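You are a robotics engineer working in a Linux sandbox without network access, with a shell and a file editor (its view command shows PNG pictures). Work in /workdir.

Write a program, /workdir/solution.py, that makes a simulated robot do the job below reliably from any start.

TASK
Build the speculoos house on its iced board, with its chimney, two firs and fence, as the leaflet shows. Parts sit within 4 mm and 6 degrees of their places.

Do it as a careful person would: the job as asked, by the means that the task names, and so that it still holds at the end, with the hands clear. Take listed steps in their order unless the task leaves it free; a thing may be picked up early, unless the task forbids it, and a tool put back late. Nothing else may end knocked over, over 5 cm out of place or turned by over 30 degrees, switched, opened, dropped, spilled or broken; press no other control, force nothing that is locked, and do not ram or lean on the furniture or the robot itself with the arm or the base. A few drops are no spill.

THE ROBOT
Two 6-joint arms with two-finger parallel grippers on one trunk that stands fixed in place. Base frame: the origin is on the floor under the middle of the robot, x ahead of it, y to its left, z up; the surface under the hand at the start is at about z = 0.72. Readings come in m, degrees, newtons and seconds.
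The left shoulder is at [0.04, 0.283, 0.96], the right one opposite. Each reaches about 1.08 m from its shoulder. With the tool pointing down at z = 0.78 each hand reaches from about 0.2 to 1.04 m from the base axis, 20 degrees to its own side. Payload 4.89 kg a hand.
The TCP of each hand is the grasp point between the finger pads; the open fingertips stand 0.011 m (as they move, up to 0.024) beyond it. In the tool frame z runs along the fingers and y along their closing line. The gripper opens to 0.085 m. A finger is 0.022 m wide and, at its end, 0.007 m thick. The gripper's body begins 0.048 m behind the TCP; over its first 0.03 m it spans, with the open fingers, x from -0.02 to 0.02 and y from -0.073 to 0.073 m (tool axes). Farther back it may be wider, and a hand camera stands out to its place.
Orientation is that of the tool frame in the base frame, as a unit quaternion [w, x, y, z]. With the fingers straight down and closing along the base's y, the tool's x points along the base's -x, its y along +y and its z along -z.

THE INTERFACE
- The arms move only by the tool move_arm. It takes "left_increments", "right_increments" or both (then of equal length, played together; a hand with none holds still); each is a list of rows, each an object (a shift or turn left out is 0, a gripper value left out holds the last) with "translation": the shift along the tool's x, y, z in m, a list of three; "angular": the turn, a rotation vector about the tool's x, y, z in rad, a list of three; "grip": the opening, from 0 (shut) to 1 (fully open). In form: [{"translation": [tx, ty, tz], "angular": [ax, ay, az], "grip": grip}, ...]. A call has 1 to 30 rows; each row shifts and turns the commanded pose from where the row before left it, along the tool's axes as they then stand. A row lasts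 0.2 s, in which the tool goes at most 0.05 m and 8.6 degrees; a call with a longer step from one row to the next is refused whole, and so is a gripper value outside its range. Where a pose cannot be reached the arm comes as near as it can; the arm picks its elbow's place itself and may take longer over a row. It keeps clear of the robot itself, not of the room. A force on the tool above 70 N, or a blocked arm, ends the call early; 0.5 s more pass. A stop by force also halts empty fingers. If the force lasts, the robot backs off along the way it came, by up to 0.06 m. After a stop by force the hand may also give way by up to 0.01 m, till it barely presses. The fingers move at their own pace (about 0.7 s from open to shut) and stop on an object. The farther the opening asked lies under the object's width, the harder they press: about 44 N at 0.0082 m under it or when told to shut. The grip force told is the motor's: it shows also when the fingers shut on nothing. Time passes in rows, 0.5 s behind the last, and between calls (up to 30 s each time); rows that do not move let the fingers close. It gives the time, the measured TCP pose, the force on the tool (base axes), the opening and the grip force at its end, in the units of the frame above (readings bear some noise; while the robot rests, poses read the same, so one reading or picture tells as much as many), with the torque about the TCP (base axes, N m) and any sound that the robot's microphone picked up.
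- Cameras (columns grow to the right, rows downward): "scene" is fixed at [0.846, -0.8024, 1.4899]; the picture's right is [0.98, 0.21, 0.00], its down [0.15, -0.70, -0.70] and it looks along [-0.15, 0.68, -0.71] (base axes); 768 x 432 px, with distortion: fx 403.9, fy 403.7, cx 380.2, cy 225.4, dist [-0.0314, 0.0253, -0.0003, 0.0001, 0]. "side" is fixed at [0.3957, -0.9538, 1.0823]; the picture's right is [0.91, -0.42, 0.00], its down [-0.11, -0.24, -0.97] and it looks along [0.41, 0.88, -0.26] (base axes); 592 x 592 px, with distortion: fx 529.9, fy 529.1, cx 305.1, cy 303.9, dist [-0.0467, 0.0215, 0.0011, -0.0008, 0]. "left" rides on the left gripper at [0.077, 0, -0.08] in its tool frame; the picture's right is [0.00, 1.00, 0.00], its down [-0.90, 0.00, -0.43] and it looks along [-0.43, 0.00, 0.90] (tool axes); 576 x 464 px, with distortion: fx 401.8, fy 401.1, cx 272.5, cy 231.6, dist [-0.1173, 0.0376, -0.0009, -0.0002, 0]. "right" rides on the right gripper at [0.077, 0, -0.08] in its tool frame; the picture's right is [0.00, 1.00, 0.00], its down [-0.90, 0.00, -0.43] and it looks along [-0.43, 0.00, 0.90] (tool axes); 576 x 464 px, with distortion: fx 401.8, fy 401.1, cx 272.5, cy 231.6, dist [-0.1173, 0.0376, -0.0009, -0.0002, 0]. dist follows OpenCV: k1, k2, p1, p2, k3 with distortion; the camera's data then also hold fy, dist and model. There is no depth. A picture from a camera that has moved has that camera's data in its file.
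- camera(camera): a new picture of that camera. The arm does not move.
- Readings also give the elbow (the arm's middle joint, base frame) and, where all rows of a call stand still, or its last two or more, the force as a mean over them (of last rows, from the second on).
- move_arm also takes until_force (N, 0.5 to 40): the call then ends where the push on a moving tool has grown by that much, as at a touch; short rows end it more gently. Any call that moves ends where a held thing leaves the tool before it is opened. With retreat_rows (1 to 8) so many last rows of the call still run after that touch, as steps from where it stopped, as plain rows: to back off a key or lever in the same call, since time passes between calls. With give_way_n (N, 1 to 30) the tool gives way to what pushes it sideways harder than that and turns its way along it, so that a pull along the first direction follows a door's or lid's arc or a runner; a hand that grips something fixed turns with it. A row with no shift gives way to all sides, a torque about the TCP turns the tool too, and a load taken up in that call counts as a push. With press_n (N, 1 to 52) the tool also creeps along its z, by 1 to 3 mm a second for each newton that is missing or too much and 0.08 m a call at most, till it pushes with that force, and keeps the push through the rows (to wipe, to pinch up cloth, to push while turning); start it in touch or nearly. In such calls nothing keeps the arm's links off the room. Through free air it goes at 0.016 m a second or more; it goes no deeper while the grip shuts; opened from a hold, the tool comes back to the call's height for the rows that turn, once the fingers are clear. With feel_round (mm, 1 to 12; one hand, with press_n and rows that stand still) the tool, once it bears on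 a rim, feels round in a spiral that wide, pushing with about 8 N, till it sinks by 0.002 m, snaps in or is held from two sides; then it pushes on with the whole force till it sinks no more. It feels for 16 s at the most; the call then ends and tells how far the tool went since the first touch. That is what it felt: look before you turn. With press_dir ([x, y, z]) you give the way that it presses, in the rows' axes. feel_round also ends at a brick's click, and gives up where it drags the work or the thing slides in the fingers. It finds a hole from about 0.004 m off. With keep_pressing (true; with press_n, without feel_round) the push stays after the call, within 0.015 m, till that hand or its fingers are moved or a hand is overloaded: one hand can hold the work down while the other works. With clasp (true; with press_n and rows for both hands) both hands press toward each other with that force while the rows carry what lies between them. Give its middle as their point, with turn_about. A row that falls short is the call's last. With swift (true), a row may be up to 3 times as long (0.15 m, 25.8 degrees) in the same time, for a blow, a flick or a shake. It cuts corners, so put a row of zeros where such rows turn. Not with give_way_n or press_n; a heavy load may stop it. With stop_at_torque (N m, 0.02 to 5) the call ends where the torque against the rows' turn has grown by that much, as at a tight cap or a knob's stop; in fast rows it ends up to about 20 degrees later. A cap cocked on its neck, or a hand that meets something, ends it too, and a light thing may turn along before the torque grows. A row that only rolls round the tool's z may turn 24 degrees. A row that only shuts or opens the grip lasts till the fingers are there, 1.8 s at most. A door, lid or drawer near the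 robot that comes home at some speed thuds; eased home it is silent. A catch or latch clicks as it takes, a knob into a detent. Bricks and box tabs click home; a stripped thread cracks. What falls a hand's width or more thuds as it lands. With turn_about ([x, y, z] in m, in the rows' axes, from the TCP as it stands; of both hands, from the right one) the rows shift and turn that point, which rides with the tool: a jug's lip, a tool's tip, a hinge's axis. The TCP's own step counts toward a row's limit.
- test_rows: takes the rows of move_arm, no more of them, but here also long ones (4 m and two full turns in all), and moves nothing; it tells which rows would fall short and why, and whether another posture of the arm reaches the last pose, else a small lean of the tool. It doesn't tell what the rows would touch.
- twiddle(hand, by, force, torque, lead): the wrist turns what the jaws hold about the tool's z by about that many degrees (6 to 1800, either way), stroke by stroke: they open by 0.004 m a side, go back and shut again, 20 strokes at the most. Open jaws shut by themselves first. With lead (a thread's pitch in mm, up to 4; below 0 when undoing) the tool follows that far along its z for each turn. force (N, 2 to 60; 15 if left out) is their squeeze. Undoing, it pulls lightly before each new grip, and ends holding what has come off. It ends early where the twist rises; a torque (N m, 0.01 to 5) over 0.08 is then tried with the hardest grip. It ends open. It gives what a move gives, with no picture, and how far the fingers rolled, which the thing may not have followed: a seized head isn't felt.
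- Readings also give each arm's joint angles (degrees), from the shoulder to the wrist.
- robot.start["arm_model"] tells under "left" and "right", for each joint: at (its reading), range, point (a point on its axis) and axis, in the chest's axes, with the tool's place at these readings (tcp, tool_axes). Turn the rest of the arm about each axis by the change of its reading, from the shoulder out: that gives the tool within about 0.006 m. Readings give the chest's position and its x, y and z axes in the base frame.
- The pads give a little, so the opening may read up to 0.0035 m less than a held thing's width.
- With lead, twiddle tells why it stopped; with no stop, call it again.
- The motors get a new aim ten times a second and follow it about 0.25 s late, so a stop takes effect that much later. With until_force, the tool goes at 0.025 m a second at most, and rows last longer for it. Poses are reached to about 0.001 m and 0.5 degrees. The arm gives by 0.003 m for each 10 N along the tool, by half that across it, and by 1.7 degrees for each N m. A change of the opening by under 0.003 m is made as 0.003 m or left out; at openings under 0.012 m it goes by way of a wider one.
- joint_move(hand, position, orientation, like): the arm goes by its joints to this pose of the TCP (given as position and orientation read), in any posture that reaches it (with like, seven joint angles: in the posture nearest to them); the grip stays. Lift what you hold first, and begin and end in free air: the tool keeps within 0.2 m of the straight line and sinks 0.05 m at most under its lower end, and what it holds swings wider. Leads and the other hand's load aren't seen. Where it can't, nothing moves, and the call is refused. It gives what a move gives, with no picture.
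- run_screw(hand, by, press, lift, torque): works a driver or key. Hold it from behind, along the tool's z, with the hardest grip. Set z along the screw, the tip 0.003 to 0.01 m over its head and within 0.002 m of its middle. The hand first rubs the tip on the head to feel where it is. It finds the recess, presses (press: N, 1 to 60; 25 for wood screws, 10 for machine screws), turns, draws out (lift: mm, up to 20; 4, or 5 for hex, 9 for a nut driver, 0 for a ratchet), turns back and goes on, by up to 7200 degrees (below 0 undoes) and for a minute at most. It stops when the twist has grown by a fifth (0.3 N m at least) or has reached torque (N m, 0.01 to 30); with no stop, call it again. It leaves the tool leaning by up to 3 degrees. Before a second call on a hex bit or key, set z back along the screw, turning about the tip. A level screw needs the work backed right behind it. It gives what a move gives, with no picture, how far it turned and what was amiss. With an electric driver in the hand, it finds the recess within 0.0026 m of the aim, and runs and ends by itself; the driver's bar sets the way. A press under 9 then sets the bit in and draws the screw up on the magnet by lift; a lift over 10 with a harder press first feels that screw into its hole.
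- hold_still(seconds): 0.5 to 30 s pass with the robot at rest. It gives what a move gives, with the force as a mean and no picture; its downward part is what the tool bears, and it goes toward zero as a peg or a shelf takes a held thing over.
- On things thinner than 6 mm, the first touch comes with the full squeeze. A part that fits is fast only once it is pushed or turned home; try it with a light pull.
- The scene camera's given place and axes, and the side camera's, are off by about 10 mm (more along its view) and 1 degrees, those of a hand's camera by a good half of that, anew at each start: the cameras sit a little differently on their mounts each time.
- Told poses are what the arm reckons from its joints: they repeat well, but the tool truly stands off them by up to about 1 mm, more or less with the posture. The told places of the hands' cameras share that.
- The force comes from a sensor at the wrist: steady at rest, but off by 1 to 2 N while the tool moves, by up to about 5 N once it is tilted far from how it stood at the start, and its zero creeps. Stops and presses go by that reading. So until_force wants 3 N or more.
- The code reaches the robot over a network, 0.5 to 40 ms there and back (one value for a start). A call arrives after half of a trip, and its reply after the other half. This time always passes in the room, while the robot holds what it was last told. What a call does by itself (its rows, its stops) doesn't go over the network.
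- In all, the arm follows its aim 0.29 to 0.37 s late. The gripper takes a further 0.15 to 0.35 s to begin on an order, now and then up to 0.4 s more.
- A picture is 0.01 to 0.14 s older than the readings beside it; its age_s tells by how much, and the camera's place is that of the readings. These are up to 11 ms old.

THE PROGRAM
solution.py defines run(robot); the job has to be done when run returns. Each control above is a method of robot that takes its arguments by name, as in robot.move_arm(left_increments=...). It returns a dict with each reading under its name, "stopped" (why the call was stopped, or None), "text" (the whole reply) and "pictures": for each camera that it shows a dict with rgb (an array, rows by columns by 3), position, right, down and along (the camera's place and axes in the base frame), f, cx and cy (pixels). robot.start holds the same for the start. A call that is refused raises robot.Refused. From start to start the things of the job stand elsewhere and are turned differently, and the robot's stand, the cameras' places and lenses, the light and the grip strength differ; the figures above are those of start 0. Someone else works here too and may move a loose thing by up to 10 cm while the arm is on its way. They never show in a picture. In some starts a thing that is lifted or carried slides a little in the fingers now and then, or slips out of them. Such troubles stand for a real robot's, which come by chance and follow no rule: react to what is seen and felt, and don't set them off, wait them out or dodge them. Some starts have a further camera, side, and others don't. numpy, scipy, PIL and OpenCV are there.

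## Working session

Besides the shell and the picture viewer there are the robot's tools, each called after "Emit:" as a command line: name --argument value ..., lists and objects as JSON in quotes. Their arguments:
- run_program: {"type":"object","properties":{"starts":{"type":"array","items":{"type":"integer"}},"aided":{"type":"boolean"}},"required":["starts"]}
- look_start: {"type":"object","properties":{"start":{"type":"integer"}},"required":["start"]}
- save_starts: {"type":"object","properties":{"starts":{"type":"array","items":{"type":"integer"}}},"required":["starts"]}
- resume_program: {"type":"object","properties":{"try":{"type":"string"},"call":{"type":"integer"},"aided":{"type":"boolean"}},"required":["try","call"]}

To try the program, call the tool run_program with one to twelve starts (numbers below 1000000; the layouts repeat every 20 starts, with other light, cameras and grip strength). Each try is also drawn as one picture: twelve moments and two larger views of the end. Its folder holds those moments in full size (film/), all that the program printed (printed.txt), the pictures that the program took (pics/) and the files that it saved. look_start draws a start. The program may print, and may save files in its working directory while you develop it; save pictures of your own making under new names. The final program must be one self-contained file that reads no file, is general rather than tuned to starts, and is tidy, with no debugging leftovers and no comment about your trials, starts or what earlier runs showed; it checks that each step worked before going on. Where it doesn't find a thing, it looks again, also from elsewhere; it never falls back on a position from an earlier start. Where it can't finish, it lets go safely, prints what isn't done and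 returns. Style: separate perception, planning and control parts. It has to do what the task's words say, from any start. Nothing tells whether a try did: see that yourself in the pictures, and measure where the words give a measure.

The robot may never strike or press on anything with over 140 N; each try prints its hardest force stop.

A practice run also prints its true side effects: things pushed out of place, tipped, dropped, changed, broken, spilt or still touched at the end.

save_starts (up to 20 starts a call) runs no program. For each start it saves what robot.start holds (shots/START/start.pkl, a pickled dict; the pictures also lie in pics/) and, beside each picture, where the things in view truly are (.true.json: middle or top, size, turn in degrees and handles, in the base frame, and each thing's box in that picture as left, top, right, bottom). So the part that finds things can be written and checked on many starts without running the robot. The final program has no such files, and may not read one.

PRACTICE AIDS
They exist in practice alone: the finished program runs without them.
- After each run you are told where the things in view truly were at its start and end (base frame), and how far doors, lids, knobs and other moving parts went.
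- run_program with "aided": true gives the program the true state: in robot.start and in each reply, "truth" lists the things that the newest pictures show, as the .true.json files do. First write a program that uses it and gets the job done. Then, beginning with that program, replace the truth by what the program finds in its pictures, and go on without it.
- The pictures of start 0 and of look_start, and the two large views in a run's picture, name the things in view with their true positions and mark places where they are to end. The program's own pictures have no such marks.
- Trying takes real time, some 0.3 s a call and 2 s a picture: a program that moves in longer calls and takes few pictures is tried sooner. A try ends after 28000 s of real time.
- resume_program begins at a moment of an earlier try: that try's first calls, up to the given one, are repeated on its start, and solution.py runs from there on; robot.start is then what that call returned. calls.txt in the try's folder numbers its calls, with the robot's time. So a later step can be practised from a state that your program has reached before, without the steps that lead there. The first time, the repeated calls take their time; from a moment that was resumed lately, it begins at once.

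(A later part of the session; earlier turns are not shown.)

```bash
cd /workdir && cat src/45_scene.py dev/99_dev.py
```

```text
# How far a thing may be from where it is believed to be, along and about its axes (mm, degrees).
UPRIGHT = (8, 8, 0.7, 0.03, 0.02, 3)
ANY_WAY = (10, 10, 6, 8, 8, 10)
SEATED = (0.3, 0.3, 0.3, 0.2, 0.2, 0.3)
HELD = (0.1, 0.5, 0.05, 0.05, 0.02, 0.15)

SEATED_WITHIN = (3 * MM, 4.0)
WORK_AREA = np.array([(0.33, -0.68), (1.1, 0.6)])
CLOTH_HEIGHTS = {"yellow": 125, "red": 65}


class Scene:
    """What is known of the table and the things on it."""

    def __init__(self):
        self.things, self.table, self.board, self.bare_spots = [], NOMINAL_TABLE, None, []
        self.idle_hand = None

    def loose(self, kind):
        return [thing for thing in self.things if thing.kind == kind and thing.seat is None]

    def seated(self):
        return [thing for thing in self.things if thing.seat is not None]

    def besides(self, *left_out):
        """Everything that can be in the way, but for some things."""
        return [thing for thing in self.things + [self.idle_hand] if thing and thing not in left_out]

    def open_seats(self, kind):
        taken = [t.seat[:3, 3] for t in self.seated() if t.kind == kind]
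        return [seat for seat in SEATS[kind] if not any(np.allclose(seat[:3, 3], place) for place in taken)]

    def is_built_over(self, part):
        return part.seat is not None and any(
            t.kind in BUILT_OVER_BY.get(part.kind, ()) and np.linalg.norm(t.centre - part.centre) < 0.12
            for t in self.seated())

    def vacant_slots(self, part):
        """The poses in which a part could stand in its rack."""
        slots = [rack.pose @ mm(x, y) for rack in self.things for kind, x, y, _ in RACK_SLOTS.get(rack.kind, ())
                 if kind == part.kind]
        return [slot for slot in slots
                if all(apart(t.pose, slot)[0] > 0.02 for t in self.besides(part) if t.kind in PARTS)]

    def riders(self, base):
        """The parts that stand on the board or on a rack."""
        return [t for t in self.things if t.kind in PARTS and self.base_under(t.pose[:3, 3]) is base
                and (t.seat is not None or abs(t.pose[2, 3] - base.pose[2, 3]) < 5 * MM)]

    def base_under(self, point):
        """The board or the rack that lies under a point; or None."""
        return next((t for t in self.things if t.kind in BASES
                     and np.all(np.abs(apply(inverse(t.pose), point)[:2]) < t.shape.high[:2])), None)

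    def stood_up(self, pose):
        """A part's pose made upright on what lies under it, in a list that is empty if it is far from that."""
        base = self.base_under(pose[:3, 3])
        level = base.pose[2, 3] if base else self.table
        return [levelled(pose, level)] if tilt(pose) < 8 and abs(level - pose[2, 3]) < 14 * MM else []

    def nearest_seat(self, kind, pose):
        """The seat that a part at a pose comes nearest to filling, and how far off it is (m, degrees)."""
        middle = shift(SHAPES[kind].middle)
        options = [(seat, *apart(self.board.pose @ seat @ middle, pose @ middle))
                   for place in SEATS[kind] for seat in seatings(kind, place)]
        return min(options, key=lambda option: option[1] + option[2] * MM)

    def clearance(self, bodies, limit, skip=None, spacing=4 * MM):
        """The least distance from bodies, each a shape and a pose, to the table and the things on it."""
        least = limit
        for shape, pose in bodies:
            points, middle = apply(pose, shape.hull_points(spacing)), apply(pose, shape.middle)
            least = min(least, points[:, 2].min() - self.table)
            for thing in self.besides(skip):
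                if np.linalg.norm(thing.centre - middle) < shape.radius + thing.shape.radius + limit:
                    least = min(least, thing.shape.distance(apply(inverse(thing.pose), points), limit),
                                shape.distance(apply(inverse(pose) @ thing.pose, thing.shape.corners), limit))
        return least

    def put(self, thing, pose):
        """Believes a thing to be at a pose, together with what stands on it. Tells whether it is seated there."""
        for rider in self.riders(thing):
            rider.pose = pose @ inverse(thing.pose) @ rider.pose
        thing.pose, thing.seat = pose, None
        if thing.kind in PARTS:
            seat, distance, angle = self.nearest_seat(thing.kind, pose)
            if distance < SEATED_WITHIN[0] and angle < SEATED_WITHIN[1]:
                thing.pose, thing.seat = self.board.pose @ seat, seat
        return thing.seat is not None

    # Measuring

    def best_views(self, thing, views, count=3):
        """The nearest views that show the thing, all from one camera."""
        points = apply(thing.pose, contours(thing.kind).points)
        worth = [view.unhidden(points, []).mean() ** 2 / np.linalg.norm(view.pose[:3, 3] - thing.centre) for view in views]
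        ranked = [views[i] for i in np.argsort(worth)[::-1] if worth[i] > 0.3]
        return [view for view in ranked if view.camera is ranked[0].camera][:count]

    def measure(self, thing, views, slack, others=None):
        """Fits a thing near its believed pose, without changing the belief."""
        others = self.besides(thing) if others is None else others
        return (self.measure_part if thing.kind in PARTS else self.measure_furniture)(thing, views, slack, others)

    def measure_furniture(self, thing, views, slack, others):
        """The board, a rack or the leaflet. Where the house hides the board, both are fitted together."""
        pose = levelled(thing.pose, self.table + TOP_HEIGHTS[thing.kind] * MM)
        result = fit([Thing(thing.kind, pose)], views, others, UPRIGHT, slack)
        if thing is self.board and not (result.is_convincing and result.count > 100) and self.seated():
            whole = [Thing("board", pose)] + [Thing(t.kind, pose @ t.seat) for t in self.seated()]
            return fit(whole, views, [t for t in others if t.seat is None], UPRIGHT, slack)
        return result

    def measure_part(self, thing, views, slack, others):
        """A part is taken to stand upright, or in its seat, unless another pose agrees clearly better."""
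        free = fit([thing], views, others, ANY_WAY, slack)
        usual = [fit([Thing(thing.kind, start)], views, others, UPRIGHT, slack)
                 for start in self.stood_up(free.pose) + self.stood_up(thing.pose)]
        seat, distance, _ = self.nearest_seat(thing.kind, thing.pose)
        if distance < 15 * MM:
            usual.append(fit([Thing(thing.kind, self.board.pose @ seat)], views, others, SEATED, 2 * MM))
        best = max(usual, key=lambda result: result.count, default=free)
        return free if free.count > 1.2 * best.count else best

    def calibrate(self, views):
        """Fits the board and a camera's mount together. The table keeps its height unless that is clearly wrong."""
        def at_level(pose):
            return [Thing("board", levelled(pose, self.table + BOARD_HEIGHT * MM))]
        rough = max((fit(at_level(self.board.pose @ turn("z", angle)), views, [], (10, 10, 5, 0.1, 0.1, 4), 12 * MM,
                         calibrate=True) for angle in (0, 180)), key=lambda result: result.count)
        if abs(rough.pose[2, 3] - self.table - BOARD_HEIGHT * MM) > 3.5 * MM:
            self.table = rough.pose[2, 3] - BOARD_HEIGHT * MM
        result = fit(at_level(rough.pose), views, [], UPRIGHT, 3 * MM, calibrate=True)
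        self.board.pose = result.pose
        return result.share > 0.7 and result.count > 500

    def measure_board(self, views):
        """Updates the board. Gives True if the views show it, False if they should but do not, and else None."""
        result = self.measure(self.board, views, 6 * MM)
        if result.is_convincing:
            self.put(self.board, result.pose)
            return True
        return False if result.expected > 60 and result.share < 0.3 else None

    def measure_held(self, part, view):
        """Fits a part in the fingers of the hand that took the view."""
        return fit([part], [view], self.besides(part), HELD, 2 * MM, view.tool @ mm(z=PAD_DEPTH))

    def review(self, views):
        """Updates the parts that the views show clearly out of place. Gives those that should show but do not."""
        missed = []
        for part in [t for t in self.things if t.kind in PARTS and not self.is_built_over(t)]:
            believed = fit([part], views, self.besides(part), (1, 1, 1, 1, 1, 1), 2 * MM)
            if believed.expected > 80 and believed.share < 0.7:
                result = self.measure(part, views, 10 * MM)
                if result.share > 0.7 and result.count > max(80, 1.3 * believed.count):
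                    self.put(part, result.pose)
                elif max(believed.share, result.share) < 0.3:
                    missed.append(part)
        return missed

    # Searching

    def seek(self, kind, views, area=WORK_AREA, missed=None):
        """Searches an area for a further thing of a kind, right way up, or for one that is missed. Gives it or None."""
        height = TOP_HEIGHTS.get(kind, RACK_HEIGHT / 2)
        yaws = range(-30, 31, 3) if kind == "leaflet" else None
        others = self.besides(missed, *(self.riders(missed) if missed else ()))
        known = [t for t in others if t.kind.split()[-1] == kind.split()[-1]]
        found = search(kind, views, *area, self.table + height * MM, yaws, 4)
        found = [(score, pose) for score, pose in found if all(apart(t.pose, pose)[0] > 0.5 * t.shape.radius for t in known)]
        for score, pose in found:
            if score < max(0.3, 0.7 * found[0][0]):
                break
            guesses = [Thing(kind, pose @ turn("z", angle)) for angle in ((0, 180) if kind == "board" else (0,))]
            for count in (3, 1):
                chosen = self.best_views(guesses[0], views, count)
                result = max((self.measure(guess, chosen, 8 * MM, others) for guess in guesses), key=lambda r: r.count)
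                if result.is_convincing:
                    return Thing(kind, result.pose)
        return None

    def relocate(self, thing, views, reach):
        """Searches the surroundings of a thing that is no longer where it was. Tells whether it was found."""
        base = self.base_under(thing.pose[:3, 3])
        in_place = base is None or self.measure(base, views, 5 * MM).is_convincing
        found = None if in_place else self.seek(base.kind, views, base.centre[:2] + [(-0.12,) * 2, (0.12,) * 2], base)
        if found:
            self.put(base, found.pose @ turn("z", 180 * (apart(found.pose, base.pose)[1] > 90)))
        if base is thing:
            return in_place or bool(found)
        others, middle = self.besides(thing), shift(thing.shape.middle)

        def worth(result):
            rests = -2.5 * MM < self.clearance([(thing.shape, result.pose)], 0.01, thing) < 4 * MM
            return result.count * result.share * (1.4 if rests else 1) * (1.2 if tilt(result.pose) < 1 else 1)

        def best_of(poses):
            return max((self.measure(Thing(thing.kind, pose), views, 5 * MM, others) for pose in poses), key=worth)
        first = best_of([thing.pose] + search_any_way_up(thing.kind, views, others, thing.centre, reach, self.table))
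        axis = "z" if thing.kind == "roof" else "y"
        best = best_of([first.pose @ middle @ turn(axis, angle) @ inverse(middle) for angle in range(0, 360, 90)])
        if best.is_convincing:
            self.put(thing, best.pose)
        return best.is_convincing

    def take_stock(self, views):
        """Adds what the views show of the kit and the leaflet. Gives the kinds that are still missing."""
        behind = np.array([(self.board.centre[0] + 0.09, -0.4), (1.2, 0.4)])
        missing = []
        for kind, count in (("leaflet", 1), ("wall rack", 1), ("roof rack", 1), ("roof", 2), ("chimney", 1)):
            while len(self.loose(kind)) < count:
                thing = self.seek(kind, views, behind if kind == "leaflet" else WORK_AREA)
                if thing is None:
                    missing.append(kind)
                    break
                self.things.append(thing)
                if kind in RACK_SLOTS:
                    self.fill_rack(thing, views)
        return missing

    def fill_rack(self, rack, views):
        """Adds the parts that stand in a rack, trying it either way round, and the gables in either order."""
        others = self.besides(rack)
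        chosen = self.best_views(rack, views)

        def tried(pose, names):
            parts = [Thing(names.get(kind, kind), pose @ mm(x, y)) for kind, x, y, _ in RACK_SLOTS[rack.kind]]
            around = others + [Thing(rack.kind, pose)]
            results = [fit([p], chosen, around + [q for q in parts if q is not p], UPRIGHT, 5 * MM) for p in parts]
            return sum(r.count * r.share for r in results), pose, parts, results
        best = max((tried(rack.pose @ turn("z", angle), {}) for angle in (0, 180)), key=lambda t: t[0])
        if rack.kind == "wall rack":
            swapped = tried(best[1], {"door gable": "window gable", "window gable": "door gable"})
            best = swapped if swapped[0] > 1.03 * best[0] else best
        _, rack.pose, parts, results = best
        for part, result in zip(parts, results):
            if result.is_convincing:
                part.pose = result.pose
        self.things += parts

    def map_table(self, views):
        """Adds the cloths as obstacles, and notes where the table is bare enough to set a part down."""
        area = Map(views, *(WORK_AREA + [(-0.05, -0.1), (0, 0.15)]), 5 * MM)
        for colour, height in CLOTH_HEIGHTS.items():
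            mask = (area.evidence(self.table + height * MM / 2, (colour,)) > 0.1).astype(np.uint8)
            mask = cv2.morphologyEx(mask, cv2.MORPH_OPEN, np.ones((5, 5), np.uint8))
            for blob in cv2.findContours(mask, cv2.RETR_EXTERNAL, cv2.CHAIN_APPROX_SIMPLE)[0]:
                if cv2.contourArea(blob) * area.cell ** 2 > 0.003:
                    outline = (area.low + cv2.convexHull(blob)[:, 0] * area.cell) / MM
                    prism = Prism(outline, height, None, mm(z=height / 2) @ FACING_UP)
                    self.things.append(Thing("cloth", shift(UP * self.table), Shape([prism])))
        bare = (area.evidence(self.table, ("table",)) > 0.3).astype(np.uint8)
        bare = cv2.morphologyEx(bare, cv2.MORPH_CLOSE, np.ones((3, 3), np.uint8))
        room = cv2.distanceTransform(np.pad(bare, 1), cv2.DIST_L2, 5)[1:-1, 1:-1] * area.cell
        spots = area.grid[::8, ::8][room[::8, ::8] > 0.08]
        self.bare_spots = sorted(spots, key=lambda spot: np.linalg.norm(spot - (0.48, 0)))


# ---- development logging (not part of the final program)
import pickle as _pk, time as _time, traceback as _tb, zlib as _zl
FORCE = 0.5
_LOG = []; _B = [None]; _R = [None]; _RNG = [None]; _QUIET = [0]
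def _p(p): return '%s y%.1f t%s' % (np.round(p[:3, 3] * 1e3, 1), heading(p), np.degrees(np.arcsin(p[2, :2])).round(1))
def _d(a, b):
    s = untwist(inverse(a) @ b); return '%s %s' % (np.round(s[:3] * 1e3, 1), np.degrees(s[3:]).round(1))
def _say(*a): print('%6.1f' % _R[0].get('time_s', 0), *a)
_look = Hand.look
def _look2(self):
    v = _look(self); b = _B[0]; idle = b.hands[other(self.name)]
    _LOG.append(dict(hand=self.name, tool=self.pose, opening=self.opening, told=v.told, focal=v.focal, centre=v.centre, dist=v.distortion, mount=self.camera.mount, cast=self.camera.cast,
        things=[(t.kind, t.pose, t.seat) for t in b.scene.things if t.kind in SHAPES], held=self.load and (self.load.part.kind, self.load.hold), table=b.scene.table, truth=_R[0].get('truth'), idle=(idle.pose, idle.opening), time=_R[0].get('time_s')))
    v.number = len(_LOG) - 1
    return v
Hand.look = _look2
_NM={'iced cake board':'board','door gable':'door gable','window gable':'window gable','biscuit side wall':'side wall','biscuit fence':'fence','biscuit roof half':'roof','forked fir half':'forked fir','pointed fir half':'pointed fir','biscuit chimney':'chimney','biscuit wall rack':'wall rack','biscuit roof rack':'roof rack'}
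def _err(kind, pose):
    ts = [t for t in _R[0].get('truth') or [] if _NM.get(t['name']) == kind]
    if not ts or kind not in PARTS: return ''
    c = apply(pose, SHAPES[kind].middle); t = min(ts, key=lambda t: np.linalg.norm(c - t['centre']))
    return 'err %s tilt %.0f/%.0f yaw %.0f' % (np.round((c - t['centre']) * 1e3), tilt(pose), t['tilt'], (heading(pose) - t['yaw'] + 90) % 180 - 90)
def _n(views): return [getattr(v, 'number', -1) for v in views]
_H = [None]
def _held(o):
    b = _B[0]; h = b and next((h for h in b.hands.values() if h.load), None)
    if not h: _H[0] = None; return
    if not o.get('truth') or 'left_position' not in o or o[h.name + '_gripper_force'] < 1.5: return
    w, x, y, z = o[h.name + '_orientation']; T = frame(Rotation.from_quat([x, y, z, w]).as_matrix(), o[h.name + '_position'])
    P = T @ h.load.hold; c = apply(P, h.load.part.shape.middle)
    ts = [t for t in o['truth'] if _NM.get(t['name']) == h.load.part.kind]
    if not ts: return
    t = min(ts, key=lambda t: np.linalg.norm(c - t['centre']))
    d = (np.array(t['centre']) - c) @ T[:3, :3] * 1e3; e = np.r_[d, t['tilt'] - tilt(P)]
    if _H[0] is None or np.abs(e - _H[0]).max() > 2.2:
        _say('   TRUE in hand', h.load.part.kind, np.round(e, 1)); _H[0] = e
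class _Spy:
    def __init__(s, r): s.r = r; s.start = r.start; s.Refused = r.Refused; _R[0] = dict(r.start)
    def __getattr__(s, n):
        f = getattr(s.r, n)
        def g(**k):
            o = f(**k); _R[0].update(o)
            for l in o.get('text', '').split('\n'):
                if 'heard' in l: _say('   !!', l)
            _held(o)
            if o.get('stopped') and 'as much as was asked' not in o['stopped']: _say('   stop', o['stopped'][:300])
            if 'short' in o.get('text', '') and n == 'move_arm' and not o.get('stopped'): _say('   short', [l[:250] for l in o['text'].split('\n') if 'short' in l][:1])
            return o
        return g
def _wrap(cls, name, before=None, after=None):
    f = getattr(cls, name)
    def g(self, *a, **k):
        if before: before(self, *a, **k)
        r = f(self, *a, **k)
        if after: after(self, r, *a, **k)
        return r
    setattr(cls, name, g)
def _quiet(cls, name):
    f = getattr(cls, name)
    def g(self, *a, **k):
        _QUIET[0] += 1
        try: return f(self, *a, **k)
        finally: _QUIET[0] -= 1
    setattr(cls, name, g)
_quiet(Scene, 'relocate'); _quiet(Scene, 'take_stock')
_wrap(Builder, '__init__', lambda s, *a: _B.__setitem__(0, s))
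_wrap(Scene, 'measure', None, lambda s, r, t, v, *a: _QUIET[0] or _say('   measure', t.kind, _n(v), _d(t.pose, r.pose), '%d/%d' % r[1:], _err(t.kind, r.pose)))
_wrap(Scene, 'measure_held', None, lambda s, r, t, v: _say('   held', t.kind, v.number, _d(t.pose, r.pose), '%d/%d' % r[1:]))
_wrap(Scene, 'relocate', None, lambda s, r, t, v, *a: _say('NOTE', 'found' if r else 'unfound', '#', t.kind, _n(v), _p(t.pose), 'seated' if t.seat is not None else '', _err(t.kind, t.pose)))
_wrap(Scene, 'review', None, lambda s, r, v: _say('   review', _n(v), 'missed', [t.kind for t in r], 'seated', len(s.seated())))
_wrap(Builder, 'take', lambda s, p, g: _say('TAKE', p.kind, s.hand.name, _p(p.pose), 'spot', np.round(apply(g.tool, np.array([0, 0, .012])) * 1e3), 'lean %.0f' % np.degrees(np.arccos(-g.tool[2, 2])), 'w%.0f' % g.width))
_wrap(Builder, 'survey', None, lambda s, r: [_say(t.kind, _p(t.pose)) for t in s.scene.things])
_wrap(Hand, 'grip', None, lambda s, r, w: _say('   grip', r, '%.1f mm %.1f N' % (s.opening, s.squeeze)))
_F0 = [0]
_wrap(Hand, 'feel_toward', lambda s, *a, **k: _F0.__setitem__(0, s.force), lambda s, r, p, *a, **k: (r > .0015 or a[:1] == (1.3 * MM,)) and _say('   felt' if a[:1] == (1.3 * MM,) else '   touch', 'off', np.round((s.pose - p)[:3, 3] * 1e3, 1), 'dF', np.round(s.force - _F0[0], 1), 'sq %.1f' % s.squeeze))
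Hand.force = property(lambda s: np.array(s.reading[s.name + '_contact_force']))
_wrap(Hand, 'go', None, lambda s, r, c, *a: c and apart(s.pose, c[-1])[0] > .004 and _say('   MISSED pose by', _d(c[-1], s.pose)))
_wrap(Builder, 'put_back', lambda s, *a: _say('PUT BACK'))
_wrap(Builder, 'hand_over', lambda s, m: _say('NOTE handover #', _p(m.target)))
_wrap(Builder, 'inspect', lambda s: _say('INSPECT'))
_wrap(Builder, 'set_down', None, lambda s, *a: _say('PLACED'))
Stuck.__init__ = lambda s, *a: (_say('SETBACK STUCK', *a), Exception.__init__(s, *a))[1]
Setback.__init__ = lambda s, *a: (_say('SETBACK Setback', *a), Exception.__init__(s, *a))[1]
_go = Hand.go; _DROPS = [0]
def _go2(self, corners, stride):
    if _RNG[0] and self.load and stride == 0.03 and len(corners) > 3 and self.load.grasp in _OK(self) and _DROPS[0] < 3 and _RNG[0].random() < 0.22:
        _DROPS[0] += 1
        poses = [pose for a, b in zip([self.pose] + corners, corners) for pose in line(a, b, stride)][:30]
        k = int(_RNG[0].integers(1, len(poses) + 1)); poses = poses[:k + 2]
        rows = [{"translation": s[:3].tolist(), "angular": s[3:].tolist()} for s in [untwist(inverse(a) @ b) for a, b in zip([self.pose] + poses, poses)]]
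        rows[k - 1]['grip'] = (self.load.grasp.width + 4) / 85
        _say('NOTE FORCED'); self.send(rows); self.rest(); self.rest()
        raise Setback('forced drop')
    return _go(self, corners, stride)
class _OK:
    def __init__(s, h): s.h = h
    def __contains__(s, g): return any(g is x for x in grasps(s.h.load.part.kind))
Hand.go = _go2
_run = run
def run(robot):
    np.set_printoptions(suppress=True, linewidth=200)
    import io, contextlib
    rng = np.random.default_rng(_zl.crc32(np.asarray(robot.start['pictures']['scene']['rgb']).tobytes()))
    _RNG[0] = rng if rng.random() < FORCE else None
    out = io.StringIO(); t = _time.process_time()
    with contextlib.redirect_stdout(out):
        try: _run(_Spy(robot))
        except BaseException: print(_tb.format_exc())
    text = out.getvalue(); open('trace.txt', 'w').write(text); _pk.dump(_LOG, open('log.pkl', 'wb'))
    keep = [l[:150] for l in text.split('\n') if l and not l[:6].strip().replace('.', '').isdigit()]
    print('\n'.join(keep[-5:])); print('cpu %.0f s, robot %.0f s, %d pictures, %d forced drops' % (_time.process_time() - t, _R[0]['time_s'], len(_LOG), _DROPS[0]))
```

```bash
cd /workdir && cat src/60_plan.py src/50_arm.py
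```

```text
Grasp = namedtuple("Grasp", "tool width cost")
Transfer = namedtuple("Transfer", "hand part grasp seat target cost onward", defaults=[None])

# Where the middle of the pads may lie on the faces of an upright part (x, z).
GRIP_SPOTS = {
    "door gable": [(0, 100), (15, 92), (-15, 92), (25, 85), (-25, 85)],
    "side wall": [(x, 58) for x in range(-42, 43, 14)],
    "forked fir": [(0, 56)],
    "pointed fir": [(side * x, z) for side in (-1, 1) for x in (17.5, 19.5, 22) for z in (46, 52)],
    "fence": [(x, z) for x in range(-27, 28, 9) for z in (29.5, 32.5)],
    "roof": [(0, 22), (0, 24)],
    "chimney": [(0, 32), (-7, 32), (7, 32)],
}
# Where a part that lies flat can be pinched by its rim: the middle (x, z), the closing axis and the width.
RIM_SPOTS = {
    "door gable": [(x, 39.85, "z", 79.7) for x in (-53, 53)],
    "side wall": [(x, 38.5, "z", 77) for x in (-50, -23, 0, 23, 50)],
    "forked fir": [(0, 0.5, "x", 31), (0, 15.8, "x", 64), (0, 41, "x", 51.2)],
    "fence": [(0, 14, "x", 72), (-18, 20, "z", 40), (18, 20, "z", 40)],
    "roof": [],
    "chimney": [(0, z, "x", 36) for z in (8, 22, 36)],
}
GRIP_SPOTS["window gable"] = GRIP_SPOTS["door gable"]
RIM_SPOTS["window gable"], RIM_SPOTS["pointed fir"] = RIM_SPOTS["door gable"], RIM_SPOTS["forked fir"]
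STANDOFF = 45.0
TIGHT, ROOMY = 1.8 * MM, 22 * MM


def other(hand):
    return HANDS[1 - HANDS.index(hand)]


def approach_opening(width):
    return round(min(width + (11 if width < 10 else 16), FULL_OPENING))


def release_opening(width):
    return round(min(width + 8, FULL_OPENING))


def backed(tool, distance=STANDOFF):
    """A pose of the tool, drawn back along its fingers (mm)."""
    return tool @ mm(z=-distance)


def between_pads(hold, grasp):
    """A part's pose in the tool's frame, once the pads have squared and centred it."""
    hold = swung(hold, np.array([0, 0, PAD_DEPTH * MM]), np.cross((hold @ grasp.tool)[:3, 1], (0, 1, 0)))
    return shift((0, -(hold @ grasp.tool)[1, 3], 0)) @ hold


def face_grasp(kind, x, z, lean, side):
    """The grasp by two opposite faces at a spot, in a list that is empty if the fingers do not fit there."""
    shape = SHAPES[kind]
    tool = mm(KNOB_X * (kind == "roof")) @ turn("z", side) @ mm(x, 0, z) @ turn("y", lean + 180) @ mm(z=-PAD_DEPTH)
    width = {"roof": KNOB_WIDTH, "chimney": 36 if side % 180 else 22}.get(kind, PLATE)
    pad = np.array([(across, 0, along) for across in range(-10, 11, 2) for along in range(-13, 24, 2)]) * MM
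    area = 4 * np.sum(shape.distances(apply(tool, pad)) < 0)
    fits = area > 180 and shape.distance(apply(tool, hand_shape(release_opening(width)).hull_points())) > TIGHT
    return [Grasp(tool, width, 5000 / area + 0.3 * abs(x) + side % 180 / 6)] if fits else []


@lru_cache(maxsize=None)
def grasps(kind):
    """The ways to hold a part so that it can be built in: from above, with the fingers upright or leaning."""
    sides = (0, 90, 180, 270) if kind in BLOCKS else (0, 180)
    return [grasp._replace(cost=grasp.cost + abs(lean))
            for (x, z), lean, side in itertools.product(GRIP_SPOTS[kind], range(-50, 51, 10), sides)
            for grasp in face_grasp(kind, x, z, lean, side)]


@lru_cache(maxsize=None)
def rescue_grasps(kind):
    """The ways to pick up a part that has fallen: by its faces from any side, or by its rim."""
    prism, found = SHAPES[kind].prisms[0], []
    for point, outward in zip(*along_outline(prism.outline, 20 * MM)) if kind != "roof" else ():
        for slant, side in itertools.product((-30, 0, 30), (0, 180)):
            lean = np.degrees(np.arctan2(*outward)) + slant
            x, z = point / MM - 15 * np.array([np.sin(np.radians(lean)), np.cos(np.radians(lean))])
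            found += face_grasp(kind, x, z, lean, side)
    for (x, z, axis, width), side, roll, lean in itertools.product(RIM_SPOTS[kind], (0, 180), (0, 180), (0, -25, 25)):
        spot = turn("z", side) @ mm(x, prism.half / MM - 1, z) @ turn("x", -90) @ turn("z", roll + 90 * (axis == "x"))
        tool = backed(spot @ turn("y", lean), finger_reach(width)) @ mm(x=0.29 * lean)
        if SHAPES[kind].distance(apply(tool, hand_shape(release_opening(width)).hull_points())) > TIGHT:
            found.append(Grasp(tool, width, 25 + abs(lean)))
    return found


def hands_apart(giving, taking):
    """Whether two hands have room at one part, as one comes in open and the other then backs off."""
    def gap(still, moving, opening, distances):
        points = hand_shape(opening).hull_points(0.01)
        return min(hand_shape(round(still.width)).distance(apply(inverse(still.tool) @ backed(moving.tool, d), points))
                   for d in distances)
    return (gap(giving, taking, approach_opening(taking.width), (0, 22, 45)) > 7 * MM
            and gap(taking, giving, release_opening(giving.width), (0, 25, 50, 80)) > 7 * MM)


class Planner:
    """Chooses grasps, viewpoints and ways that the arms reach and that keep clear of the scene."""

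    def __init__(self, scene, arms):
        self.scene, self.arms = scene, arms

    # Room and reach

    def balls(self, hand, tool):
        return self.arms[hand].layout(self.arms[hand].joints(tool))[1]

    def arm_is_clear(self, hand, tool):
        balls = self.balls(hand, tool)
        return all(t.shape.distance(apply(inverse(t.pose), balls[:, :3]), 0.08) > balls[:, 3].max() + 0.01
                   for t in self.scene.besides() if t.kind in ("leaflet", "cloth", "hand"))

    def is_roomy(self, hand, tool, opening):
        room = self.scene.clearance([(hand_shape(opening), tool)], 0.03, None, 0.01)
        return room > ROOMY and self.arm_is_clear(hand, tool)

    def free_height(self, part, pose):
        """How far a part has to rise from a pose to be free of what surrounds it there."""
        for height in np.arange(0.01, 0.16, 0.004):
            if self.scene.clearance([(part.shape, raised(pose, height))], 0.01, part) > 5.5 * MM:
                return height
        return 0.16

    def strain(self, hand, tool, rise):
        """What it costs to work at a pose, to back off from it and to rise from it; infinite if out of reach."""
        arm = self.arms[hand]
        if tool[2, 2] > -0.4 or not all(arm.reaches(pose) for pose in (tool, backed(tool), raised(tool, rise))):
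            return np.inf
        elbow, roll = np.degrees(arm.joints(raised(tool, rise))[[2, 5]])
        return 1.5 * max(0, 35 - elbow) + 0.03 * abs(roll)

    def hand_fits(self, hand, part, tool, width, opening, rise, margin=TIGHT):
        """Whether the hand has room at a pose, as it backs off open, and as it rises shut."""
        bodies = [(hand_shape(opening), backed(tool, d)) for d in (0, STANDOFF / 2, STANDOFF)]
        bodies += [(hand_shape(round(width)), raised(tool, h)) for h in np.arange(rise, 0.005, -0.015)]
        return all(self.scene.clearance([b], 0.005, part) > margin for b in bodies) and self.arm_is_clear(hand, tool)

    def within_reach(self, hand, tool, pivot):
        """The pose, tipped about a point toward the arm's base as far as it takes to reach it; or None."""
        arm = self.arms[hand]
        axis = unit(np.cross(pivot - arm.base, UP))
        for angle in np.radians(np.arange(0, 46, 3)):
            tipped = swung(tool, pivot, axis * angle)
            if arm.reaches(tipped, spare=6):
                return tipped
        return None

    # Viewpoints and ways

    def viewpoint(self, hand, target, distance, yaw=0, pitch=0, sideways=0):
        """A pose from which the hand's camera shows a point above its fingers; or None."""
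        attitude = turn("z", yaw) @ turn("y", pitch) @ turn("x", sideways) @ POINTING_DOWN
        camera = attitude @ CAMERA_MOUNT
        tool = shift(target - apply(camera, unit(np.array([0, -0.08, 1])) * distance)) @ attitude
        tool = self.within_reach(hand, tool, np.array(target))
        return tool if tool is not None and self.is_roomy(hand, tool, FULL_OPENING) else None

    def side_views(self, hand, part, tool, opening):
        """Poses beside and behind a grasp, at most one a side; first the one that shows the most of the part."""
        points, options = apply(part.pose, contours(part.kind).points[::3]), {}
        for aside, back in itertools.product((-75, 75), (80, 120, 160)):
            pose = self.within_reach(hand, tool @ mm(0, aside, -back), part.centre)
            if pose is not None and self.is_roomy(hand, pose, opening):
                eye, hidden = (pose @ CAMERA_MOUNT)[:3, 3], np.zeros(len(points), bool)
                for thing in self.scene.besides(part):
                    hidden |= thing.shape.hides(apply(inverse(thing.pose), eye), apply(inverse(thing.pose), points), 0)
                options.setdefault(aside, []).append((hidden.mean() + back / 200, pose))
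        best = [min(side, key=lambda option: option[0]) for side in options.values()]
        return [pose for _, pose in sorted(best, key=lambda option: option[0])]

    def route(self, hand, start, end, opening, part=None, hold=None):
        """A way up from one pose, across, and down to another, as three lists of poses; or None.

        A part that is carried has the pose hold in the tool's frame.
        """
        def room(tool):
            bodies = [(hand_shape(opening), tool)] + ([(part.shape, tool @ hold)] if part else [])
            return self.scene.clearance(bodies, 1.1 * ROOMY, part, 0.01)

        def climb(foot, drift):
            rungs, least = [foot], room(foot)
            for height in np.arange(0.025, 0.3, 0.025):
                rung = shift((UP + drift) * height) @ foot
                rung = self.within_reach(hand, rung, rung[:3, 3])
                if rung is None or min(room(pose) for pose in line(rungs[-1], rung, 0.013)) < min(least - MM, 4 * MM):
                    break
                rungs.append(rung)
            return rungs

        def ladder(foot):
            rungs = climb(foot, 0)
            if room(rungs[-1]) > ROOMY:
                return rungs
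            return max((climb(foot, 0.6 * turn("z", angle)[:3, 0]) for angle in range(0, 360, 45)),
                       key=lambda slanted: (room(slanted[-1]), len(slanted)))

        ups, downs = ladder(start), ladder(end)
        for level in np.arange(max(start[2, 3], end[2, 3]), 1.35, 0.025):
            up, down = ([rung for rung in rungs if rung[2, 3] < level + 0.013] for rungs in (ups, downs))
            across = self.arms[hand].sweep(up[-1], down[-1])
            if all(room(pose) > ROOMY and self.arm_is_clear(hand, pose) for pose in [up[-1]] + across):
                return up[1:], across, down[-2::-1]
            if len(up) == len(ups) and len(down) == len(downs):
                break
        return None

    # Transfers

    def carries(self, hand, part, grasp, start, end):
        return self.route(hand, start @ grasp.tool, end @ grasp.tool, round(grasp.width), part, inverse(grasp.tool))

    def transfer(self, parts, targets):
        """The easiest way for one hand to bring one of the parts to one of the targets; or None.

        A target is a seat (or None) and a pose.
        """
        rises = [self.free_height(parts[0], pose) for _, pose in targets]
        options = []
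        for part in parts:
            lift = self.free_height(part, part.pose)
            for hand, grasp in itertools.product(HANDS, grasps(part.kind)):
                crossing = 40 * max(0, part.centre[1] * (1 if hand == "right" else -1))
                taking = grasp.cost + crossing + self.strain(hand, part.pose @ grasp.tool, lift)
                for (seat, pose), rise in zip(targets, rises) if taking < np.inf else ():
                    cost = taking + self.strain(hand, pose @ grasp.tool, rise) - 20 * pose[0, 3]
                    if cost < np.inf:
                        options.append((Transfer(hand, part, grasp, seat, pose, cost), lift, rise))
        blocked = set()
        for option, lift, rise in sorted(options, key=lambda entry: entry[0].cost):
            hand, part, grasp, _, target, *_ = option
            for pose, opening, height in ((part.pose, approach_opening, lift), (target, release_opening, rise)):
                tool = pose @ grasp.tool
                key = hand, tool.tobytes()
                if key in blocked or not self.hand_fits(hand, part, tool, grasp.width, opening(grasp.width), height):
                    blocked.add(key)
                    break
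            else:
                if self.carries(hand, part, grasp, raised(part.pose, lift), raised(target, rise)):
                    return option
        return None

    def stands(self, hand, part, choices, targets, opening, count):
        """The easiest few of the grasps and targets at which a hand has room, each as a transfer."""
        options = []
        for seat, pose in targets:
            rise = self.free_height(part, pose)
            for grasp in choices:
                tool = pose @ grasp.tool
                cost = grasp.cost + self.strain(hand, tool, rise) + 0.5 * tilt(tool @ POINTING_DOWN)
                if cost < np.inf:
                    options.append((Transfer(hand, part, grasp, seat, pose, cost), tool, rise))
        fitting = (option for option, tool, rise in sorted(options, key=lambda entry: entry[0].cost)
                   if self.hand_fits(hand, part, tool, option.grasp.width, opening(option.grasp.width), rise))
        return list(itertools.islice(fitting, count))

    def meeting(self, giving, taking):
        """A pose of a part in mid-air at which both hands can hold it, each from its own side; or None."""
        tools = {move.hand: move.grasp.tool for move in (giving, taking)}
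        left, right = (tools[hand][:3, 2] for hand in HANDS)
        if not -0.7 < left @ right < 0.4 or not hands_apart(giving.grasp, taking.grasp):
            return None
        up, across = -unit(left + right), unit(right - left)
        level = frame(np.array([np.cross(across, up), across, up])) @ shift(-giving.part.shape.middle)
        for z, x, pitch, roll in itertools.product((0.93, 1.02), (0.5, 0.6), (0, -25), (0, -20, 20)):
            pose = shift((x, 0, z)) @ turn("y", pitch) @ turn("x", roll) @ level
            if all(self.arms[hand].reaches(backed(pose @ tool, d), 8) for hand, tool in tools.items() for d in (0, 90)):
                first, second = (self.balls(hand, pose @ tool) for hand, tool in tools.items())
                bodies = [(giving.part.shape, pose)] + [(hand_shape(FULL_OPENING), pose @ t) for t in tools.values()]
                if (np.linalg.norm(first[:, None, :3] - second[:, :3], axis=2).min() > 0.17
                        and self.scene.clearance(bodies, 0.05, giving.part, 0.01) > 0.04):
                    return pose
        return None

    def handover(self, part, targets):
        """A transfer into mid-air, with one onward from there by the other hand; or None."""
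        pairs = []
        for hand in HANDS:
            giving = self.stands(hand, part, rescue_grasps(part.kind), [(None, part.pose)], approach_opening, 14)
            taking = self.stands(other(hand), part, grasps(part.kind), targets, release_opening, 60 * bool(giving))
            pairs += itertools.product(giving, taking)
        lifted_out, hemmed_in = raised(part.pose, self.free_height(part, part.pose)), set()
        for giving, taking in sorted(pairs, key=lambda pair: pair[0].cost + pair[1].cost):
            pose = None if {id(giving), id(taking)} & hemmed_in else self.meeting(giving, taking)
            if pose is None:
                continue
            above = raised(taking.target, self.free_height(part, taking.target))
            if not self.carries(giving.hand, part, giving.grasp, lifted_out, pose):
                hemmed_in.add(id(giving))
            elif not self.carries(taking.hand, part, taking.grasp, pose, above):
                hemmed_in.add(id(taking))
            else:
                return giving._replace(target=pose, onward=taking)
        return None

    def stopovers(self, part):
        """Targets at which a part can be stood to be taken anew: in its rack, or else on the bare table."""
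        if part.kind not in BLOCKS:
            return [(None, pose) for slot in self.scene.vacant_slots(part) for pose in seatings(part.kind, slot)]
        poses = [shift((*spot, self.scene.table)) @ turn("z", yaw)
                 for spot in self.scene.bare_spots[:12:3] for yaw in range(0, 360, 45)]
        return [(None, pose) for pose in poses if self.scene.clearance([(part.shape, raised(pose, 0.02))], 0.03, part)
                > 0.019]

    def by_stopover(self, part, targets):
        """A transfer to a stopover from which one of the targets can be reached; or None."""
        pose = part.pose
        for stopover in self.stopovers(part):
            part.pose = stopover[1]
            onward = self.transfer([part], targets)
            part.pose = pose
            there = onward and self.transfer([part], [stopover])
            if there:
                return there
        return None

    def next_move(self, kind):
        """How to go on with a kind of part; None if there is no way.

        A part that lies on the board goes first. While there is a choice of parts, the hardest seat goes first.
        """
        scene = self.scene
        parts = [t for t in scene.loose(kind) if scene.base_under(t.centre) is scene.board] or scene.loose(kind)
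        seats = [[(seat, scene.board.pose @ seat) for seat in seatings(kind, place)] for place in scene.open_seats(kind)]
        direct = [move for targets in seats if parts for move in [self.transfer(parts, targets)] if move]
        if direct:
            return max(direct, key=lambda move: move.cost)
        for part in parts:
            move = (self.by_stopover(part, sum(seats, [])) or self.handover(part, sum(seats, []))
                    or self.handover(part, self.stopovers(part)[:8]))
            if move:
                return move
        return None


# ======================================================================================================================
# Planning
# ======================================================================================================================

class Arm:
    """Kinematics of one arm, elbow up. Its own joint angles (rad) are: swing, shoulder, elbow and three of the wrist."""

    LIMITS = np.radians([[-150, 150], [-20, 125], [11, 150], [-100, 110], [17, 163], [-172, 172]])

    def __init__(self, model, chest):
        points, axes = np.array(model["point"]) + chest, np.array(model["axis"])
        across = axes[1]

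        def in_plane(a, b):
            return np.linalg.norm(b - a - across * ((b - a) @ across))
        self.base = points[0]
        self.upper, self.fore = in_plane(points[1], points[3]), in_plane(points[3], points[4])
        self.offset = (points[5] - points[0]) @ across
        self.link = abs((points[6] - points[5]) @ axes[5])
        self.tool = abs((np.array(model["tcp"]) + chest - points[5]) @ axes[6])

    def joints(self, pose):
        """The joint angles at a pose of the TCP, however far out it is."""
        along = pose[:3, 2]
        wrist = pose[:3, 3] - along * self.tool - self.base
        swing = np.arctan2(wrist[1], wrist[0]) - np.arcsin(np.clip(self.offset / np.hypot(*wrist[:2]), -1, 1))
        ahead, across = np.array([np.cos(swing), np.sin(swing), 0]), np.array([-np.sin(swing), np.cos(swing), 0])
        axis = unit(np.cross(along, across))
        out, up = (wrist - axis * self.link) @ ahead, (wrist - axis * self.link)[2]
        elbow = np.arccos(np.clip((out ** 2 + up ** 2 - self.upper ** 2 - self.fore ** 2)
                                  / (2 * self.upper * self.fore), -1, 1))
        shoulder = np.arctan2(up, out) + np.arctan2(self.fore * np.sin(elbow), self.upper + self.fore * np.cos(elbow))
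        return np.array([swing, shoulder, elbow, np.arctan2(axis[2], axis @ ahead), np.arccos(along @ across),
                         np.arctan2(axis @ pose[:3, 1], -axis @ pose[:3, 0])])

    def reaches(self, pose, spare=3):
        """Whether all joints keep some degrees from their limits at a pose."""
        return bool(np.all(np.abs(self.joints(pose) - self.LIMITS.mean(1))
                           < np.ptp(self.LIMITS, axis=1) / 2 - np.radians(spare)))

    def layout(self, joints):
        """The pose of the TCP, and balls (x, y, z, radius) that cover the forearm and the wrist."""
        swing, shoulder, elbow, pitch, bend, roll = joints
        ahead, across = np.array([np.cos(swing), np.sin(swing), 0]), np.array([-np.sin(swing), np.cos(swing), 0])

        def toward(angle):
            return ahead * np.cos(angle) + UP * np.sin(angle)
        middle = self.base + toward(shoulder) * self.upper
        first = middle + toward(shoulder - elbow) * self.fore
        second = first + across * self.offset
        axis = toward(pitch)
        third = second + axis * self.link
        along = across * np.cos(bend) + toward(pitch - np.pi / 2) * np.sin(bend)
        side = np.cross(along, axis)
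        x = -axis * np.cos(roll) - side * np.sin(roll)
        pose = frame(np.column_stack([x, np.cross(along, x), along]), third + along * self.tool)
        balls = [np.r_[middle + (first - middle) * t, 0.055] for t in np.linspace(0.3, 1, 5)]
        balls += [np.r_[point, 0.058] for point in ((first + second) / 2, second, third, third + along * 0.04)]
        return pose, np.array(balls)

    def sweep(self, start, end):
        """The poses that the TCP passes as all joints go evenly from one pose to another, one for each row."""
        first, last = self.joints(start), self.joints(end)

        def poses(count):
            return [self.layout(first + (last - first) * t)[0] for t in np.linspace(0, 1, count + 1)]
        probe = poses(12)
        steps = np.array([apart(a, b) for a, b in zip(probe, probe[1:])]) / (0.04, 7.5)
        return poses(int(np.ceil(12 * steps.max() + 1e-6)))[1:]
```

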